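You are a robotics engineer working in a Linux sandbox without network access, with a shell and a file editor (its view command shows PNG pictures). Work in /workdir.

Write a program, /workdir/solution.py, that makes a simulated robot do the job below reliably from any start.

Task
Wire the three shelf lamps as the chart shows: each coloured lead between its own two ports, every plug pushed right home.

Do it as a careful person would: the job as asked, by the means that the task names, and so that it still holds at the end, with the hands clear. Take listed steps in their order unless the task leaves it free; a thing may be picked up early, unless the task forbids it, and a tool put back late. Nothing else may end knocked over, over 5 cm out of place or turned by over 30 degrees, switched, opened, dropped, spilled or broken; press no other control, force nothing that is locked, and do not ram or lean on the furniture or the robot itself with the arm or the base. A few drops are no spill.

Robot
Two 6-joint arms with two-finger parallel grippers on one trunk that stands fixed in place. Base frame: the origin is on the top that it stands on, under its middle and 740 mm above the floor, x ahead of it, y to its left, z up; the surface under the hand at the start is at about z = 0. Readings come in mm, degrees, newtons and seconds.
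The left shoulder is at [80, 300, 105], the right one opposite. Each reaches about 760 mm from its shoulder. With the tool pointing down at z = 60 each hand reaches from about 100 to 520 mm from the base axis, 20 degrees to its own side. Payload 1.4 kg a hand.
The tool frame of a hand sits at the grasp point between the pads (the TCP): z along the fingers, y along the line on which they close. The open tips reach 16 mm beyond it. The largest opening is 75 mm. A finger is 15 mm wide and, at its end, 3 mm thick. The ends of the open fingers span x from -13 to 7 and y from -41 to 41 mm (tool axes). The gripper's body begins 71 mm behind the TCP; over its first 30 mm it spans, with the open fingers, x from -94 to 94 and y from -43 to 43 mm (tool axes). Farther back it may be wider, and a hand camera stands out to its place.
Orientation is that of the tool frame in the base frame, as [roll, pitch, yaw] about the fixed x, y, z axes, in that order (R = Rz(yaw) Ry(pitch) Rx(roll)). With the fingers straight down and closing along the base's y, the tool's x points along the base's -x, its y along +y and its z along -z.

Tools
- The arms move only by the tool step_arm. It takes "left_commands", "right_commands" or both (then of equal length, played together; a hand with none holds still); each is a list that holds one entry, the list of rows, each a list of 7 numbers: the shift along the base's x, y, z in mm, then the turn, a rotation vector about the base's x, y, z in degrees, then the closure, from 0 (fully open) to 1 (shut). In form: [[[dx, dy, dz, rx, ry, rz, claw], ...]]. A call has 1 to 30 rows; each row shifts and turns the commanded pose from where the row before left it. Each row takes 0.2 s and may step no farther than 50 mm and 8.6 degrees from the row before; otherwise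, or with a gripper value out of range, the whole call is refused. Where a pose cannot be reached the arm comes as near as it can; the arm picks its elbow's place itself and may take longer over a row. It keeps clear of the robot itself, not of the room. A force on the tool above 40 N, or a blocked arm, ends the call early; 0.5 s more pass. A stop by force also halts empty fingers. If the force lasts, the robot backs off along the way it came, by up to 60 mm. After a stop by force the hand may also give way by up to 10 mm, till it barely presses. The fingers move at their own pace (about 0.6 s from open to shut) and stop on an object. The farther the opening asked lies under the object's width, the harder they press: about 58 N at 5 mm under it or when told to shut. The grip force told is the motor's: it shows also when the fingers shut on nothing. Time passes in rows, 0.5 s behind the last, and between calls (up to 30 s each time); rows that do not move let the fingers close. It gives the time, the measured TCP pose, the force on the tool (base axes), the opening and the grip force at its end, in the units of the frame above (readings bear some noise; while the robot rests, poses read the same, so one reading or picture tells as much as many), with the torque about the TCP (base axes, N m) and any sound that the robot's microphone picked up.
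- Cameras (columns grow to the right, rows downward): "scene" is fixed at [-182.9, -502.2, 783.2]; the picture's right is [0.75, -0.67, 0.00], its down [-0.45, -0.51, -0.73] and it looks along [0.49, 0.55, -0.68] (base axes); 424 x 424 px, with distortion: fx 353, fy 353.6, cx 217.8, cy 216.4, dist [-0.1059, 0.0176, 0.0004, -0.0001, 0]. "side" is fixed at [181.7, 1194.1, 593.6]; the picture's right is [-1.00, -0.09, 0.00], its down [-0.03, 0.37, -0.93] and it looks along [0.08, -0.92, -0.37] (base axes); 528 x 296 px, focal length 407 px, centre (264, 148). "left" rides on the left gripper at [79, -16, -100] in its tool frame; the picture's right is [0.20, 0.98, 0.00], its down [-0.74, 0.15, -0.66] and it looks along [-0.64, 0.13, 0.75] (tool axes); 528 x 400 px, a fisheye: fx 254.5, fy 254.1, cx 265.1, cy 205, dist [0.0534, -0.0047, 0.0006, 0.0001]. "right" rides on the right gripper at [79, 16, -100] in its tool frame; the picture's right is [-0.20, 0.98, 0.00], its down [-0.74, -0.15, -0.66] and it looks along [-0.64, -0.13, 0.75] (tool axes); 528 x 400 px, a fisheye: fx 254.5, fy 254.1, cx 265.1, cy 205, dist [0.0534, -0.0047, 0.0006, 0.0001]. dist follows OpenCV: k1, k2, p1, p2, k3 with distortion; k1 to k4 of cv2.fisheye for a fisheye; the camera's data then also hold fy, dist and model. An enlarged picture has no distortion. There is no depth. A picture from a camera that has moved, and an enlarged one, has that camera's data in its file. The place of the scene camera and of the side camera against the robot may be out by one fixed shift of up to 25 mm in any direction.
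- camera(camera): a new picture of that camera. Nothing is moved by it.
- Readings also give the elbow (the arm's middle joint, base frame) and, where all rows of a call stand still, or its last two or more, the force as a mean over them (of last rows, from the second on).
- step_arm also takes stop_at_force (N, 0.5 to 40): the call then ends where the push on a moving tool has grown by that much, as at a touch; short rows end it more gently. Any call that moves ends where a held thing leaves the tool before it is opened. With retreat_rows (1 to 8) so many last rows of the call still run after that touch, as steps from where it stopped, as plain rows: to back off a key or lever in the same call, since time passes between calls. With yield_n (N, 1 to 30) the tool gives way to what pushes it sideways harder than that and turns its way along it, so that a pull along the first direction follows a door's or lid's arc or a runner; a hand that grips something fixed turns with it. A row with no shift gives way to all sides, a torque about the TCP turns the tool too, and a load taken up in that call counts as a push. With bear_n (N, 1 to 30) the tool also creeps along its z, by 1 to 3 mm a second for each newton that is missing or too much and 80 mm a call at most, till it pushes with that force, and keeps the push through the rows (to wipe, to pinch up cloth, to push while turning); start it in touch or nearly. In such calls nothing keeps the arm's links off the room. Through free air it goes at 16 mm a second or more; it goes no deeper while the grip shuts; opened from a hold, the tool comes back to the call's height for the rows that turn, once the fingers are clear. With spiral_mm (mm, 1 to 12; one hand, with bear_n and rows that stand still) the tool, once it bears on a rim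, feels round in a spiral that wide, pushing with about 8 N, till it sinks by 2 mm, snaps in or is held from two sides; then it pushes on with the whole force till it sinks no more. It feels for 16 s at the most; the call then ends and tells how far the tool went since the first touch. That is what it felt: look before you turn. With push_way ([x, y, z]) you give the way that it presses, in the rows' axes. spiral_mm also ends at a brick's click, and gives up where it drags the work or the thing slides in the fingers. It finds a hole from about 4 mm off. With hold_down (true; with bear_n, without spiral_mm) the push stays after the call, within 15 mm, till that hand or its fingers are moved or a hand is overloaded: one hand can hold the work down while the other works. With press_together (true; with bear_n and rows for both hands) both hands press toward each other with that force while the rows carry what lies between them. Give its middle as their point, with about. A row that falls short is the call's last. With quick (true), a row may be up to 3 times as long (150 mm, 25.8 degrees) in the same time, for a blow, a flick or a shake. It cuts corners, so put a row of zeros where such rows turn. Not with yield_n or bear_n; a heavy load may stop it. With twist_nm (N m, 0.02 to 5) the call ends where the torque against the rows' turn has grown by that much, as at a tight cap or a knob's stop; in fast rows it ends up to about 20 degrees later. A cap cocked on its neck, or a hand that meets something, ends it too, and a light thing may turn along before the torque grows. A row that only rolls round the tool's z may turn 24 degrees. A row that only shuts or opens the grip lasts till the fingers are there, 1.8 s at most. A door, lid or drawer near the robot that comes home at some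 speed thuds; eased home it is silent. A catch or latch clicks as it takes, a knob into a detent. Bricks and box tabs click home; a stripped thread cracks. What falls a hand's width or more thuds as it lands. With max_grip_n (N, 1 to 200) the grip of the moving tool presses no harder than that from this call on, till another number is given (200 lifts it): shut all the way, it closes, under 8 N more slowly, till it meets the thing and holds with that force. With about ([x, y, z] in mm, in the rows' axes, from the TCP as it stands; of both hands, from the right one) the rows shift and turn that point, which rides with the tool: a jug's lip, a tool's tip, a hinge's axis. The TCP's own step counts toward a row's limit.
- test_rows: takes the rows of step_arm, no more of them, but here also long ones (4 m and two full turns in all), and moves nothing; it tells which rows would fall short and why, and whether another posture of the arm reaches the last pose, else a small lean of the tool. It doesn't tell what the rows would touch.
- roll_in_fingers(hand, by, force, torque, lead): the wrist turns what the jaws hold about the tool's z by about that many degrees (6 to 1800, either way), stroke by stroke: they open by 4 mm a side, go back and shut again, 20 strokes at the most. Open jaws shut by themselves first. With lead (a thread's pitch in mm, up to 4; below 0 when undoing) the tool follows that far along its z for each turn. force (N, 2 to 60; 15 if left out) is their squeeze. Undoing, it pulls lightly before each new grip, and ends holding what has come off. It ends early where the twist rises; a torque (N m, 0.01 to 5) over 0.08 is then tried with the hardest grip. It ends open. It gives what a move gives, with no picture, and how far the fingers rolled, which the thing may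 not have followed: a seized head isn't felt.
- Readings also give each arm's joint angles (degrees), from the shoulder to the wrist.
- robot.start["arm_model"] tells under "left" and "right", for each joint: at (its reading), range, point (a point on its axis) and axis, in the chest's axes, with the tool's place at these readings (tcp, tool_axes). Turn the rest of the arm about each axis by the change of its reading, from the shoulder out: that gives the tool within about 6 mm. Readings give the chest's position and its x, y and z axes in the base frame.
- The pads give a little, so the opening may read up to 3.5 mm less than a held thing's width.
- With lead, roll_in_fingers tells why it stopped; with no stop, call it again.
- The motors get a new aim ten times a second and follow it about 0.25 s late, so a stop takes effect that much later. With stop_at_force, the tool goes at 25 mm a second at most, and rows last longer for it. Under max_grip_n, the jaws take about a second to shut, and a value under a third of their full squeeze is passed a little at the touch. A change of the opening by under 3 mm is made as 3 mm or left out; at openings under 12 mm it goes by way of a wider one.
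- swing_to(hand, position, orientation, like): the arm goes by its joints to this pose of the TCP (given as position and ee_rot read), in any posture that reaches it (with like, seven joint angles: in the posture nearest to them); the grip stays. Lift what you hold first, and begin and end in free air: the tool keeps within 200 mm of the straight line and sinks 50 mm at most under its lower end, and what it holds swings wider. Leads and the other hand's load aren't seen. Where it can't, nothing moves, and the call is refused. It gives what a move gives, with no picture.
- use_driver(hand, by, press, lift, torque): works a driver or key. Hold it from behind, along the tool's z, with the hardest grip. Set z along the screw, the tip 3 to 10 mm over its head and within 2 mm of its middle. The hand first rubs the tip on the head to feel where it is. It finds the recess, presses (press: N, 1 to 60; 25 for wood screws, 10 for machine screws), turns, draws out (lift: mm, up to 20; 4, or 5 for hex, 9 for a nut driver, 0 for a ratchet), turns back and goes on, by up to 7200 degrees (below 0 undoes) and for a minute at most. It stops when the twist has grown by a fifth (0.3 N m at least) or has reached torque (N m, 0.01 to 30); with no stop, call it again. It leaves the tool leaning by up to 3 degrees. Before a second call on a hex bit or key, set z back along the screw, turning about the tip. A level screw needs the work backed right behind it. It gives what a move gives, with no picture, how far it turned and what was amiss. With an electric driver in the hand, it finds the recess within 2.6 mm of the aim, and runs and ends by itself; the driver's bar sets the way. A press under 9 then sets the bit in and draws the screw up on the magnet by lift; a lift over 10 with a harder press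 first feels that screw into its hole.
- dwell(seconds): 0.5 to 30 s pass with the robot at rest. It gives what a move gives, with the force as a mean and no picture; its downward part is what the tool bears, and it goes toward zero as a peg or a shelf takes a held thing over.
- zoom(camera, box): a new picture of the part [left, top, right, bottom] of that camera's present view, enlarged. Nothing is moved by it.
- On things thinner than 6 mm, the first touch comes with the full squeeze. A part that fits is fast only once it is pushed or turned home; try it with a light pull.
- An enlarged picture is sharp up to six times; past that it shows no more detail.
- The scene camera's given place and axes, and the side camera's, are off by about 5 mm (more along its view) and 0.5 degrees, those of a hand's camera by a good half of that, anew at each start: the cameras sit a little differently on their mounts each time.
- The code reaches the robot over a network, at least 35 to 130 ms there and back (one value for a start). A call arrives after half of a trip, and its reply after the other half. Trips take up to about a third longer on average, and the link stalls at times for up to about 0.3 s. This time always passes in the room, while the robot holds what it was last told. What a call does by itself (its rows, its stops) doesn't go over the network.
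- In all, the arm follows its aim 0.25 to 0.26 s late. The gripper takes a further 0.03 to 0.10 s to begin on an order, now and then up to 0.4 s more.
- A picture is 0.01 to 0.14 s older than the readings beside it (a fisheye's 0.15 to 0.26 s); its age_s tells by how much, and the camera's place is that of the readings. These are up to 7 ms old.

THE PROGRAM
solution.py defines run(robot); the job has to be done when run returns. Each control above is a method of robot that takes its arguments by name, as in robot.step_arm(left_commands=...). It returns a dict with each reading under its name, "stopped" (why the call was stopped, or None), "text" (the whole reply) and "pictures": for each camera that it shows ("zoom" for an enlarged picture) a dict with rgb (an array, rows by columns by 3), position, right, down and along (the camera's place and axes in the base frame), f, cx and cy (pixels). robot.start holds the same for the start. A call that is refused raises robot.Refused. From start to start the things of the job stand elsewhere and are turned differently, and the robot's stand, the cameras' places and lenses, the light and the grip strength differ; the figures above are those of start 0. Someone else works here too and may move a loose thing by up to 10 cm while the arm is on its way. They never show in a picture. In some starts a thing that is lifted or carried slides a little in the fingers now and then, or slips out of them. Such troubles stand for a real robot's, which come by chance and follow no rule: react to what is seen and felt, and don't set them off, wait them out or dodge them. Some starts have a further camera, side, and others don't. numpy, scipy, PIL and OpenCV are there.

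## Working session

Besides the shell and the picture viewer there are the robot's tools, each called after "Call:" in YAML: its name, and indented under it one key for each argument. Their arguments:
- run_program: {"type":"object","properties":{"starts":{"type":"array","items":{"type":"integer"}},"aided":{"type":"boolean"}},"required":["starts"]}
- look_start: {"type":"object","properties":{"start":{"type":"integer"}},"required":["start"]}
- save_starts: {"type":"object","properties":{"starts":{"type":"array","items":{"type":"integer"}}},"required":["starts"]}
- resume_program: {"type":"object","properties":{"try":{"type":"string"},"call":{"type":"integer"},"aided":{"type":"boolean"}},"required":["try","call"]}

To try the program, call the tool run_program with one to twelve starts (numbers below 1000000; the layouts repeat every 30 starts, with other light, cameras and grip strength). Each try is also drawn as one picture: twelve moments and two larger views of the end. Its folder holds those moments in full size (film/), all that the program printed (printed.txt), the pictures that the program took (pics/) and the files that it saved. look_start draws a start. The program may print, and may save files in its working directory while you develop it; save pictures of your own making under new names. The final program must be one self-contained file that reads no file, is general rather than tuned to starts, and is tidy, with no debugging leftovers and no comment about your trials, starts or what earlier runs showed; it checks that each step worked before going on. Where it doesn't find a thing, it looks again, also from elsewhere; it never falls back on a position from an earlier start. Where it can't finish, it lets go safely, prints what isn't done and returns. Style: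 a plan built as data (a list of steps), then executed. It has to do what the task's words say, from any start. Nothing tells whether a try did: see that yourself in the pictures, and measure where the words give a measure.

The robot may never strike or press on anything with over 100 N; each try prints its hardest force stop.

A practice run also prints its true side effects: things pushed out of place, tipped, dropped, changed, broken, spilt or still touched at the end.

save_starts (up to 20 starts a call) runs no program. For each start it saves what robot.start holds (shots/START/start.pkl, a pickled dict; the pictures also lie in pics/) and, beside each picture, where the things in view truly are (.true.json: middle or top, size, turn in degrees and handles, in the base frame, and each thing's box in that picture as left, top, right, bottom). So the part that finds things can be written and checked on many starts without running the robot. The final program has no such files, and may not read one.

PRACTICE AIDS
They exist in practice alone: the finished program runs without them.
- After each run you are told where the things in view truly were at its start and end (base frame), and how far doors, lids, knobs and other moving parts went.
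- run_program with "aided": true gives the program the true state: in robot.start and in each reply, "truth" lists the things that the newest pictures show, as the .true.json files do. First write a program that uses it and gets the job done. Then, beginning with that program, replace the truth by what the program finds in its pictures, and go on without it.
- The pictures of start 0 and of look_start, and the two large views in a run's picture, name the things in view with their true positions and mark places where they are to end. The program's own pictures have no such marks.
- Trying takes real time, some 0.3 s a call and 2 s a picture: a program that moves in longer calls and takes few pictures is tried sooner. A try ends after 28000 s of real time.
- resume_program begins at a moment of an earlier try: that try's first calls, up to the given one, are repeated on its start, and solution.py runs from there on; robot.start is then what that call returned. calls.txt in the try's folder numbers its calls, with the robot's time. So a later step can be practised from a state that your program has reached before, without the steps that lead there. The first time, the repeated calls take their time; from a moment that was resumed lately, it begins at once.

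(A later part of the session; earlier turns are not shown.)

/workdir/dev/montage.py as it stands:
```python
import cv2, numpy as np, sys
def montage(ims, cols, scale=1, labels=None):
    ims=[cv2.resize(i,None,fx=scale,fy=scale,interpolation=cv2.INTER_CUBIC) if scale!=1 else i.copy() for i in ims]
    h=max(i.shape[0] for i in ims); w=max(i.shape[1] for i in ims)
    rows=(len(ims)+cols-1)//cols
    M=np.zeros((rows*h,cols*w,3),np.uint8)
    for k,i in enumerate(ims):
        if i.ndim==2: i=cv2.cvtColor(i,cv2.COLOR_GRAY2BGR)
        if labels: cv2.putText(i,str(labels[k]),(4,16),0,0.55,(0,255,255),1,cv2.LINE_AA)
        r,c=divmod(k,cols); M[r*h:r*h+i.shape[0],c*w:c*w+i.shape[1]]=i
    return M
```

```bash
cd /workdir; cat dev/lg.sh; sh dev/lg.sh '029_start54' 'test|seen|fix' | grep -n -B75 -A25 '!!' | cut -c1-170
```

```text
# lg.sh RUN_start [pattern]: short log
for d in /workdir/runs/$1; do echo "#### $(basename $d)"; grep -v ' pic ' $d/log.txt | grep -v ' fix \[.*\] 0\.[6-9]' | grep -v "~ [lr] \[.*\] $" | grep -Ev "${2:-ZZZ}" | sed 's/  */ /g; s/\[ /[/g' | cut -c1-170; done
76- 226 c128 pressed [3.6 -120.7 34. ] True 0 24
77- 228 c130 == put a blue plug into splitter in
78- 234 c134 top [-169.4 158.2] -5 0.0 658 0
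79- 237 c137 top [-147.7 204.3] 11 0.97 674 637
80- 237 c137 pinch Pinch(along=16, gap=28.0, tips=2.5, side=0) 0.0 0.0
81- 237 c137 grasp ('right', (Pinch(along=16, gap=28.0, tips=2.5, side=0), 35, 0, True))
82- 252 c143 hover [2. 0.3 0. -0. -0. -0.4] 0.98
83- 258 c146 down [1. -1.9 0.1]
84- 258 c147 between [-0.4 -0.5 0.8 0. 0.2 -0.6] 0.98
85- 260 c148 shut 11.6
86- 262 c150 hold [0.1 -0.2 -0.6 -0. 2.1 -0.5] 1.0 0
87- 267 c154 hold [0.2 -0.1 0.2 -0. -1.2 0.1] 1.0 0
88- 270 c155 line [0.2 -1.1 3.9]
89- 273 c156 line [-1.9 -0.6 0. ]
90- 276 c157 touch [-2.2 -1.5 0.3]
91- 278 c158 ~ r [-14. -1.6 46.7] F [-26.5, -3.7, -2.6] ['heard: snap']
92- 280 c159 pressed [1.9 0.7 33.4] True 0 24
93- 282 c161 == put a blue plug into dimmer out
94- 288 c165 top [-154. 244.6] 63 1.0 511 659
95- 288 c165 pinch Pinch(along=16, gap=28.0, tips=2.5, side=0) 0.0 0.0
96- 288 c165 grasp ('left', (Pinch(along=16, gap=28.0, tips=2.5, side=0), 35, 0, True))
97- 300 c170 hover [1.8 0.9 0. -0. -0. -0.1] 0.99
98- 309 c174 down [1.4 -0.3 0.5]
99- 309 c175 between [-0.6 0.4 1.5 -0. -0.7 0.1] 0.95
100- 311 c176 shut 11.2
101- 312 c178 hold [-0.4 0.2 0.2 0. 0.8 0.4] 0.94 0
102- 318 c182 hold [-1.2 0. 0.1 0. 0.1 0.5] 1.0 0
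103- 321 c183 line [-2.6 5.7 0.4]
104- 324 c184 line [-0. 0.3 2. ]
105- 326 c185 line [-1.2 -1.8 1.8]
106- 329 c186 line [-1.8 -0.9 1.1]
107- 332 c187 line [-3.1 1.7 -0.1]
108- 334 c188 line [-2.5 -0.6 0.7]
109- 337 c189 touch [-6.9 1.2 -0.7]
110- 340 c190 ~ l [-26.4 198.7 45.1] F [-3.7, -0.2, 2.6] ['stopped in row 6 (left hand): the arm was blocked; the commanded pose is now the measured one']
111- 340 c190 pressed [-6.9 198.7 33.9] False 0 24
112- 341 c193 hold [-0.6 -0.1 0.5 0. -1.3 -0.1] 1.0 0
113- 344 c194 line [0.6 0.9 1.7]
114- 347 c195 line [-1.3 0.7 1.4]
115- 350 c196 line [-2.6 -0.8 1.1]
116- 352 c197 line [-2. 0.6 0.4]
117- 356 c198 touch [-5.9 2.7 0.2]
118- 358 c200 ~ l [-25.7 200.6 44.9] F [-4.2, -0.4, 3.4] ['stopped in row 1 (left hand): the arm was blocked; the commanded pose is now the measured one']
119- 358 c200 pressed [-7.1 200.5 33.7] False 0 24
120- 359 c203 hold [-0.5 -0.1 0.3 0. -0.6 -0.2] 0.94 0
121- 363 c204 line [-1.5 1.8 1. ]
122- 365 c205 line [0.2 -0.2 2.3]
123- 368 c206 line [-1.8 0.2 0.3]
124- 371 c207 touch [-6.5 1.3 -0.6]
125- 374 c209 ~ l [-25.9 200.4 44.6] F [-4.1, -0.2, 2.8] ['stopped in row 1 (left hand): the arm was blocked; the commanded pose is now the measured one']
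126- 374 c209 pressed [-7.8 200.4 33.6] False 0 24
127- 375 c212 hold [-0.3 0.1 0.2 -0. -0.1 0.5] 0.94 0
128- 378 c213 line [-0.1 0.3 2. ]
129- 381 c214 line [-0.4 0.5 1.5]
130- 384 c215 line [-0.9 -0.3 1.9]
131- 386 c216 line [-3.8 1.3 -0.4]
132- 389 c217 line [-3.3 -0.3 -1.1]
133- 392 c218 touch [-6.8 0.9 1.1]
134- 394 c219 ~ l [-25.1 200.4 45.4] F [-2.8, -0.6, 3.5] ['stopped in row 6 (left hand): the arm was blocked; the commanded pose is now the measured one']
135- 394 c219 pressed [-7.3 200.3 34.4] False 0 24
136- 396 c222 hold [0. -0. -0. -0. -0.1 -0. ] 0.94 0
137- 399 c223 line [-2.3 1.9 0.7]
138- 402 c224 line [-0. 0.4 1.5]
139- 404 c225 line [-1. -0.6 0.6]
140- 408 c226 touch [-7. 3.8 -1.2]
141- 410 c228 ~ l [-25.7 200.7 44.6] F [-4.9, -0.4, 2.9] ['stopped in row 1 (left hand): the arm was blocked; the commanded pose is now the measured one']
142- 410 c228 pressed [-7.9 200.5 33.6] False 0 24
143- 411 c231 hold [-0.1 -0. -0.1 0. -0.2 -0.1] 1.0 0
144- 415 c232 line [0.1 1. 1.9]
145- 418 c233 line [-0.9 0.6 1.5]
146- 421 c234 line [-1.8 0.1 1.6]
147- 423 c235 line [-2.4 0.2 0.5]
148- 426 c236 touch [-7.7 -0.7 -0.6]
149- 429 c237 ~ l [-26.3 197.7 44.4] F [-1.6, 0.0, 1.2] ['stopped in row 6 (left hand): the arm was blocked; the commanded pose is now the measured one']
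150- 429 c237 pressed [-8.7 197.4 33.2] False 0 24
151: 429 c237 !! the blue plug did not go into dimmer out
152- 435 c241 plan dimmer out brass lamp splitter 2 splitter 1 white lamp
153- 435 c241 == put a blue plug into dimmer out
154- 441 c246 top [-77.7 202.8] 40 0.98 0 88
155- 441 c246 pinch Pinch(along=16, gap=28.0, tips=2.5, side=0) 0.0 0.0
156- 441 c246 grasp ('left', (Pinch(along=16, gap=28.0, tips=2.5, side=0), 35, 0, True))
157- 449 c250 hover [-0.1 0.2 -0. -0. 0. 0.3] 0.96
158- 459 c254 down [0.9 0.7 -0.2]
159- 459 c255 between [1.4 0.8 -0.7 -0. -1.7 -0.4] 0.95
160- 461 c256 shut 11.6
161- 462 c258 hold [-1.6 0.2 0.2 -0. 1.6 -0.1] 0.95 0
162- 467 c262 hold [-1.2 0. 0.1 0. 0.3 0.6] 1.0 0
163- 470 c263 line [-2.5 2.9 1.5]
164- 473 c264 line [-1.1 -1.4 0.8]
165- 475 c265 line [0.1 -0.9 1.9]
166- 478 c266 line [-2.9 -0.9 -0.4]
167- 481 c267 touch [-3.9 0.9 0.7]
168- 483 c268 ~ l [-17.7 198.5 46.5] F [0.7, -0.9, -2.9] ['heard: snap', 'stopped in row 6 (left hand): the arm was blocked; the commanded pose is now the measured one']
169- 483 c268 pressed [2.1 198.6 34.4] True 0 24
170- 486 c270 == put a black plug into brass lamp
171- 492 c274 top [-127.6 -118.9] 13 0.86 333 827
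172- 492 c274 pinch Pinch(along=16, gap=28.0, tips=2.5, side=0) 0.0 0.0
173- 492 c277 grasp ('right', (Pinch(along=16, gap=28.0, tips=2.5, side=0), 35, 0, True))
174- 498 c282 hover [-1.9 1. -0. -0. 0. 0.9] 0.89
175- 510 c287 down [1.9 -0.3 0.7]
176- 510 c288 between [2.6 -0.1 -1.1 0. -0.5 0.4] 0.93
```

View /workdir/runs/029_start54/film.png

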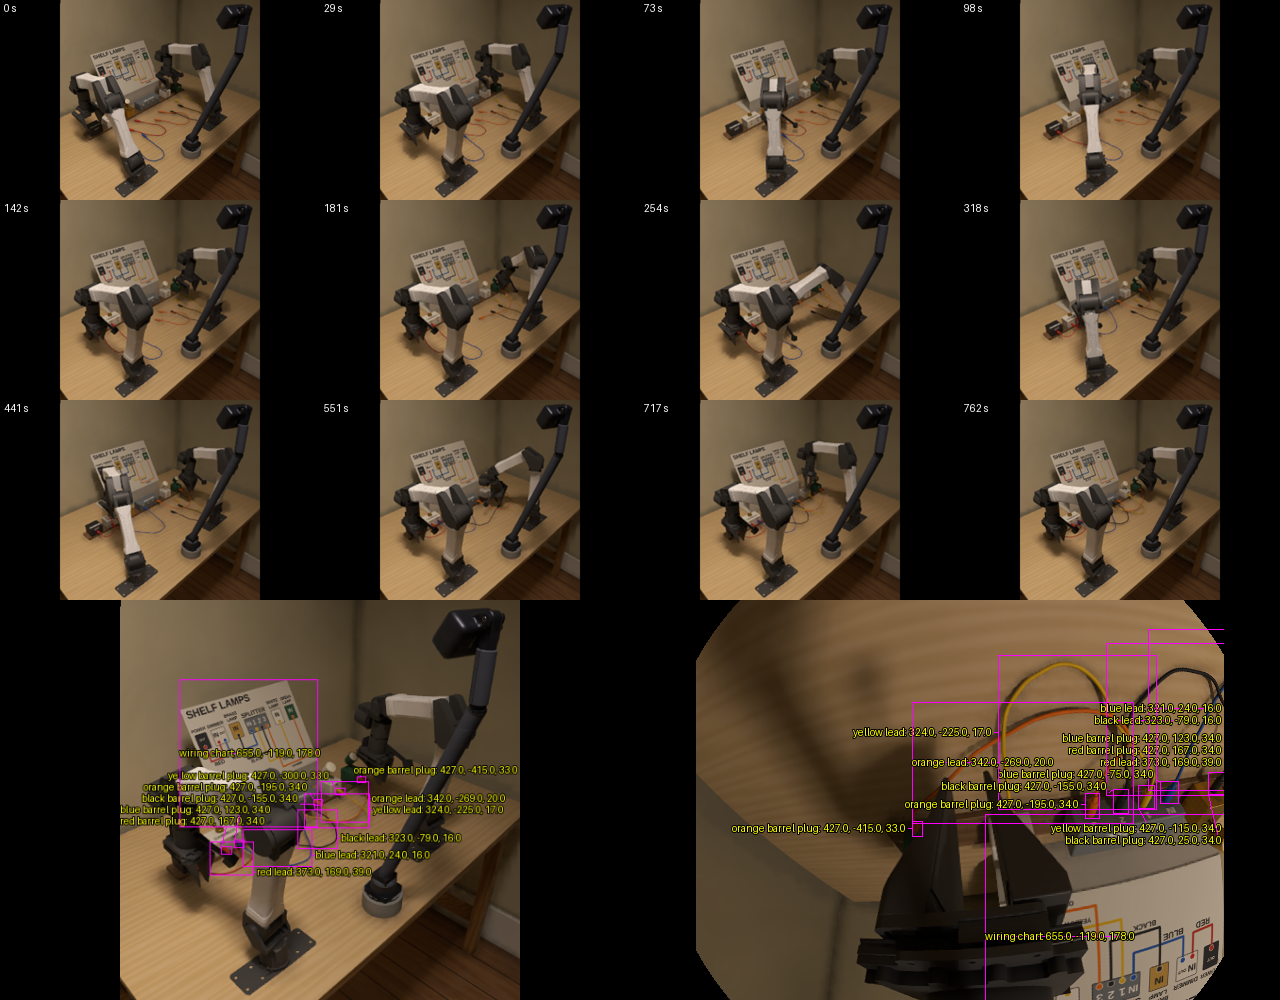

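```bash
cd /workdir; grep -E ' pic ' runs/029_start54/log.txt | awk '$1>=280 && $1<=490' | tr -s ' ' | tr '\n' ';' | cut -c1-1500; cat dev/ms.py
```

```text
 288 c164 pic 053w; 288 c165 pic 054t; 300 c169 pic 055w; 300 c170 pic 056v; 309 c175 pic 057g; 312 c178 pic 058h; 318 c181 pic 059w; 318 c182 pic 060h; 341 c192 pic 061w; 341 c193 pic 062h; 359 c202 pic 063w; 359 c203 pic 064h; 375 c211 pic 065w; 375 c212 pic 066h; 396 c221 pic 067w; 396 c222 pic 068h; 411 c230 pic 069w; 411 c231 pic 070h; 438 c243 pic 071w; 441 c245 pic 072w; 441 c246 pic 073t; 449 c249 pic 074w; 449 c250 pic 075v; 459 c255 pic 076g; 462 c258 pic 077h; 467 c261 pic 078w; 467 c262 pic 079h;
import sys,pickle,glob,cv2,numpy as np
sys.path.insert(0,'/workdir/dev')
from montage import montage
# usage: ms.py cols scale run_start/name ...
cols=int(sys.argv[1]); sc=float(sys.argv[2]); ims=[];names=[]
for a in sys.argv[3:]:
    d,n=a.split('/')
    for nn in n.split(','):
      for f in sorted(glob.glob(f'/workdir/runs/{d}/{nn}*.pkl')):
        p=pickle.load(open(f,'rb')); im=(255*(p['rgb'][...,::-1]/255.)**.7).astype(np.uint8)
        ims.append(im); names.append(f.split('start')[1][:-4])
cv2.imwrite('/workdir/dev/v.png',montage(ims,cols,sc,names))
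```

```bash
cd /workdir/dev; python ms.py 3 0.9 029_start54/053w,055w,059w,061w,071w,078w
```

```text
(no output)
```

View /workdir/dev/v.png

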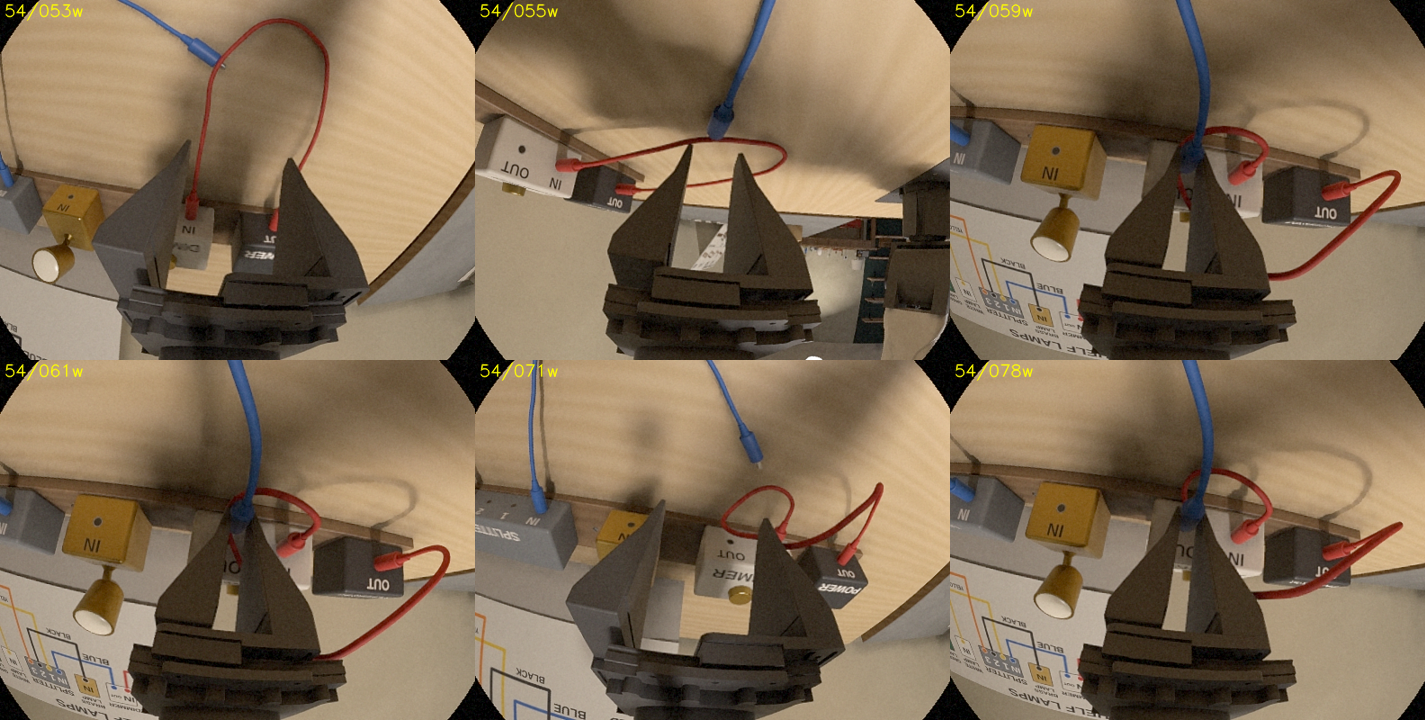

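```bash
cd /workdir; sh dev/lg.sh '029_start5[78]' 'test|seen|fix|line|hover|down|between|pinch|touch|hold|top|shut 1[01]|heard: snap.\]|board|mount|errors|chart' | cut -c1-150 | grep -v ' check [a-z 123]*$'
```

```text
#### 029_start57
 9 c3 == look over the left side
 34 c15 == look over the right side
 53 c26 plan green lamp splitter 3 splitter in dimmer out power out dimmer in brass lamp splitter 2 splitter 1 white lamp
 53 c26 == put a orange plug into green lamp
 58 c30 grasp ('right', (Pinch(along=16, gap=28.0, tips=2.5, side=0), 35, 0, True))
 98 c50 pressed [0.9 -340. 34.5] True 0 24
 101 c52 == put a orange plug into splitter 3
 111 c59 grasp ('right', (Pinch(along=16, gap=28.0, tips=2.5, side=0), 35, 0, True))
 154 c80 pressed [4.3 -121.1 33.8] True 0 24
 157 c82 == put a blue plug into splitter in
 163 c86 grasp ('left', (Pinch(along=16, gap=28.0, tips=2.5, side=0), 35, 0, True))
 203 c107 pressed [-0. 0.5 33.8] True 0 24
 206 c109 == put a blue plug into dimmer out
 212 c115 grasp ('left', (Pinch(along=16, gap=28.0, tips=2.5, side=0), 35, 0, True))
 252 c135 pressed [2.9 199.4 34.2] True 0 24
 255 c137 == put a red plug into power out
 258 c140 grasp ('left', (Pinch(along=16, gap=28.0, tips=2.5, side=0), 35, 0, True))
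 286 c157 pressed [0.7 333.5 35.2] True 0 24
 289 c159 == put a red plug into dimmer in
 292 c162 grasp ('left', (Pinch(along=16, gap=28.0, tips=2.5, side=0), 35, 0, True))
 326 c181 pressed [2. 242. 34.7] True 0 24
 329 c183 == put a black plug into brass lamp
 339 c194 grasp ('left', (Pinch(along=16, gap=28.0, tips=2.5, side=0), 35, 0, True))
 369 c206 draw out [-25. 0.8 0. ]
 390 c217 pressed [3.7 102. 32.9] True 0 24
 393 c219 == put a black plug into splitter 2
 402 c225 grasp ('right', (Pinch(along=20, gap=18, tips=2.5, side=-20), 28, 0, True))
 443 c245 shut 0.0
 443 c245 !! the fingers did not shut on the black plug alone
 446 c247 plan splitter 2 splitter 1 white lamp
 446 c247 == put a black plug into splitter 2
 450 c250 grasp ('right', (Pinch(along=12, gap=18, tips=2.5, side=20), 41, 0, True))
 454 c252 drag [-137.8 -114.4] 122 [-60. 0. 0.]
 476 c260 shut 1.6
 492 c270 grasp ('left', (Pinch(along=16, gap=28.0, tips=2.5, side=0), 35, 0, True))
 518 c281 draw out [-6. 13.7 0. ]
 551 c297 pressed [0.7 -80.4 33.7] True 0 24
 554 c299 == put a yellow plug into splitter 1
 560 c303 grasp ('right', (Pinch(along=16, gap=28.0, tips=2.5, side=0), 35, 0, True))
 580 c315 draw out [-23.7 7.9 0. ]
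 585 c319 !! another cable lies over the yellow plug
 588 c321 plan splitter 1 white lamp
 588 c321 == put a yellow plug into splitter 1
 595 c327 grasp ('right', (Pinch(along=16, gap=28.0, tips=2.5, side=0), 35, 0, True))
 612 c338 draw out [-23.7 7.9 0. ]
 638 c352 pressed [3. -39.6 33.8] True 0 24
 641 c354 == put a yellow plug into white lamp
 649 c360 grasp ('right', (Pinch(along=22, gap=20, tips=2.5, side=0), 35, 0, True))
 666 c369 draw out [10.4 17.1 -0. ]
 692 c382 pressed [1.3 -226.4 34.2] True 0 24
 695 c384 plan green lamp white lamp splitter 3 splitter 2 splitter 1 splitter in brass lamp dimmer out dimmer in power out
 700 c387 check green lamp -0.07 [0.94, 1.0] [0.9 -3.2 263. ] [427.0]
 712 c391 check white lamp 0.17 [0.98, 1.0] [6.1 3.7 262.8] [427.0]
 717 c394 check splitter 3 -0.29 [0.92, 1.0] [2.7 2.4 225.8] [427.0]
 717 c395 check splitter 2 -0.25 [0.88, 0.94] [2.6 -37.6 225.8] [427.0]
 732 c399 check splitter 1 -0.69 [0.94, 1.0] [2.2 -63.3 155.2] [427.0]
 746 c403 check splitter in -0.21 [0.94, 1.0] [4. 123.2 152. ] [427.0]
 756 c407 check brass lamp 0.46 [0.92, 0.91] [4.1 -2.7 266.5] [427.0]
 760 c410 check brass lamp 0.34 [0.91, 0.91] [5.7 -2.3 182.2] [427.0]
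 764 c413 check dimmer out 0.18 [0.98, 0.97] [11. 1.3 260.5] [427.0]
 767 c416 check dimmer in 0.2 [0.97, 1.0] [8.4 -1.8 264.7] [427.0]
 780 c420 check power out -0.64 [0.94, 1.0] [2.6 7.2 264.7] [427.0]
 780 c420 == take the hands away
#### 029_start58
 9 c3 == look over the left side
 34 c15 == look over the right side
 52 c26 plan power out dimmer in green lamp splitter 3 splitter in dimmer out brass lamp splitter 2 splitter 1 white lamp
 52 c26 == put a red plug into power out
 59 c31 grasp ('left', (Pinch(along=16, gap=28.0, tips=2.5, side=0), 35, 0, True))
 106 c55 pressed [-8.6 335.6 29.9] False 0 24
 122 c63 pressed [0.8 333.3 34.5] True 0 24
 125 c65 == put a red plug into dimmer in
 127 c68 grasp ('left', (Pinch(along=16, gap=28.0, tips=2.5, side=0), 35, 0, True))
 158 c86 pressed [3.2 240.6 34. ] True 0 24
 161 c88 == put a orange plug into green lamp
 164 c91 grasp ('right', (Pinch(along=16, gap=28.0, tips=2.5, side=0), 35, 0, True))
 182 c102 lay [-100. -160.] 0
 194 c110 grasp ('right', (Pinch(along=16, gap=28.0, tips=2.5, side=0), 35, 0, True))
 230 c129 pressed [1.3 -341.8 34.2] True 0 24
 232 c131 == put a orange plug into splitter 3
 242 c139 grasp ('right', (Pinch(along=16, gap=28.0, tips=2.5, side=0), 35, 0, True))
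 292 c163 pressed [1.3 -119.4 33.1] True 0 24
 295 c165 == put a blue plug into splitter in
 300 c171 grasp ('left', (Pinch(along=16, gap=20, tips=2.5, side=0), 35, 0, True))
 341 c193 pressed [1.5 0.8 33.4] True 0 24
 344 c195 == put a blue plug into dimmer out
 349 c200 grasp ('left', (Pinch(along=7, gap=28.0, tips=2.5, side=0), 20, 0, False))
 374 c214 lay [-100. 168.] 0
 387 c221 grasp ('left', (Pinch(along=16, gap=28.0, tips=2.5, side=0), 35, 0, True))
 425 c240 pressed [2.2 199.2 34. ] True 0 24
 428 c242 == put a black plug into brass lamp
 438 c250 grasp ('left', (Pinch(along=16, gap=20, tips=2.5, side=0), 35, 0, True))
 494 c275 pressed [4.4 101. 34.1] True 0 24
 497 c277 == put a black plug into splitter 2
 507 c284 grasp ('right', (Pinch(along=16, gap=28.0, tips=2.5, side=0), 35, 0, True))
 560 c309 pressed [0.5 -80.4 33. ] True 0 24
 562 c311 == put a yellow plug into splitter 1
 565 c316 grasp ('right', (Pinch(along=7, gap=20, tips=2.5, side=0), 20, 0, False))
 569 c318 drag [-145.6 -274. ] -151 [-52. 30. 0.]
 594 c328 shut 1.9
 606 c339 grasp ('right', (Pinch(along=20, gap=18, tips=2.5, side=-20), 35, 0, True))
 648 c361 draw out [-11.8 -22. 0. ]
 676 c375 pressed [-1.7 -40. 34.8] False 0 24
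 681 c376 pressed [3.4 -40.2 32.3] True 5 25
 684 c378 == put a yellow plug into white lamp
 698 c389 grasp ('right', (Pinch(along=16, gap=28.0, tips=2.5, side=0), 35, 0, True))
 746 c411 pressed [0.4 -226.3 34.1] True 0 24
 748 c413 plan green lamp white lamp splitter 3 splitter 2 splitter 1 splitter in brass lamp dimmer out dimmer in power out
 754 c416 check green lamp 0.61 [0.96, 1.0] [8.1 -1.2 260.1] [426.0]
 758 c419 check green lamp 0.53 [0.96, 1.0] [7.1 -0.5 187.8] [426.0]
 763 c422 check green lamp 0.51 [0.98, 1.0] [4.7 57.1 187.3] [426.0]
 766 c425 check white lamp 1.22 [0.89, 0.79] [8.6 -0.6 260.2] [427.0]
 770 c428 check white lamp 5.89 [0.82, 0.46] [6.6 57.5 186.9] [427.0]
 775 c431 check white lamp -0.05 [0.88, 0.94] [9.3 0.2 176.9] [427.0]
 798 c441 pressed [2.9 -227.2 33.5] False 0 29
 806 c446 check splitter 3 -0.48 [0.9, 1.0] [4.7 2.5 266.2] [427.0]
 806 c447 check splitter 2 -0.22 [0.89, 0.94] [4.7 -37.5 266.2] [427.0]
 816 c451 check splitter 1 -0.33 [0.93, 1.0] [-0.4 0.4 268.8] [427.0]
 816 c452 check splitter in -0.45 [0.93, 1.0] [-0.5 -39.6 268.8] [427.0]
 820 c455 check brass lamp 0.37 [0.91, 0.94] [8.6 1.7 260.1] [427.0]
 823 c458 check brass lamp -0.42 [0.9, 0.91] [4. -2. 191.] [427.0]
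 827 c461 check dimmer out -0.65 [0.93, 0.97] [4.9 0. 264.7] [427.0]
 830 c464 check dimmer in 0.11 [0.97, 1.0] [4.5 2.8 268.5] [427.0]
 841 c468 check power out 1.04 [0.98, 1.0] [-4.9 6.6 266.9] [427.0]
 853 c472 check power out 0.28 [0.94, 1.0] [6.8 -118.3 224.5] [427.0]
 857 c475 check power out -0.49 [0.94, 1.0] [4.2 -60.3 189.8] [427.0]
 857 c475 plan white lamp green lamp
 867 c479 check white lamp -0.5 [0.89, 0.88] [3.6 -1.6 267. ] [427.0]
 871 c482 check green lamp 0.56 [0.94, 1.0] [10. -2.6 261.6] [426.0]
 875 c485 check green lamp 0.31 [0.93, 1.0] [5.5 1.7 190.9] [426.0]
 875 c485 == take the hands away
```

```bash
cd /workdir; grep -h -o "stopped in row [0-9]* ([a-z]* hand): [^;']*" runs/02[2-9]*/log.txt | sed 's/stopped in row [0-9]* ([a-z]* hand)://; s/[0-9.]\+/N/g' | sort | uniq -c; grep -h -o "heard: [a-z ,]*" runs/02[2-9]*/log.txt | sort | uniq -c; grep -h '!!' runs/02[6-9]*/log.txt | sed 's/.*!! //; s/\(red\|blue\|black\|yellow\|orange\)/C/' | sort | uniq -c
```

```text
      1  it sank and bears again, or is held from two sides
    276  the arm was blocked
     21  the arm was blocked (hand on something outside)
      1  the force on the tool passed its limit at N N (the readings are from after the stop)
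     17 heard: pop
    325 heard: snap
      4 another cable lies over the C plug
      1 the C plug did not go into dimmer out
      1 the C plug did not go into splitter 1
      1 the C plug did not go into splitter 2
      1 the C plug did not go into white lamp
      2 the fingers did not get down to the lead
      5 the fingers did not shut on the C plug alone
      2 the fingers missed the cable
      1 the right arm fell short
      6 there is no place for the C plug
```

```bash
cd /workdir; grep -c "heard: pop" runs/02[2-9]*/log.txt | grep -v ':0'; grep -B3 -A3 "heard: pop" runs/02[6-9]*/log.txt | grep -v ' pic ' | cut -c1-200 | head -60; grep -c "there is no place" runs/02[6-9]*/log.txt | grep -v ':0'
```

```text
runs/024_start0/log.txt:7
runs/024_start1/log.txt:5
runs/024_start21/log.txt:5
runs/026_start3/log.txt:1
runs/026_start4/log.txt:5
```

```bash
cd /workdir/dev; grep -B1 'check white lamp [-0-9]' ../runs/029_start58/log.txt | cut -c1-100; cat t43.py
```

```text
  766 c425     pic 139s
  766 c425   check white lamp 1.22 [0.89, 0.79] [  8.6  -0.6 260.2] [427.0]
--
  770 c428     pic 141s
  770 c428   check white lamp 5.89 [0.82, 0.46] [  6.6  57.5 186.9] [427.0]
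--
  775 c431     pic 143s
  775 c431   check white lamp -0.05 [0.88, 0.94] [  9.3   0.2 176.9] [427.0]
--
  867 c479     pic 167s
  867 c479   check white lamp -0.5 [0.89, 0.88] [  3.6  -1.6 267. ] [427.0]
from u import *
def load(f):
    p=pickle.load(open(f,'rb')); v=View(p,p['frame']); v.hidden=p['hidden'].astype(np.float32); v.p=p; return v
ims=[];names=[]
for n in sys.argv[1:]:
    v=load(f'/workdir/runs/{n}.pkl'); v.maps=colour_maps(v,v.p['table']); port=v.p['port']; im=bgr(v)
    pts=board_outline(v.frame[:3,3])[0]; dots(im,v.project(pts),(0,0,255),1.5); drawplug(im,v,seated_frame(port),(0,0,255),r=1)
    c0=v.frame[0,3]
    out=stand_out(v,port,v.p['colour'])
    pts=board_outline(v.frame[:3,3])[0]; dots(im,v.project(pts),(0,255,0),1.5); drawplug(im,v,seated_frame(port),(0,255,0),r=1)
    ims.append(im); names.append(f'{n[9:]} {out and round(out,1)} x{c0:.0f}>{v.frame[0,3]:.0f}')
show(ims,3,.8,names)
```

```bash
cd /workdir/dev; python t43.py 029_start58/139s 029_start58/141s 029_start58/143s 029_start58/167s 029_start58/137s 029_start58/133s
```

```text
(no output)
```

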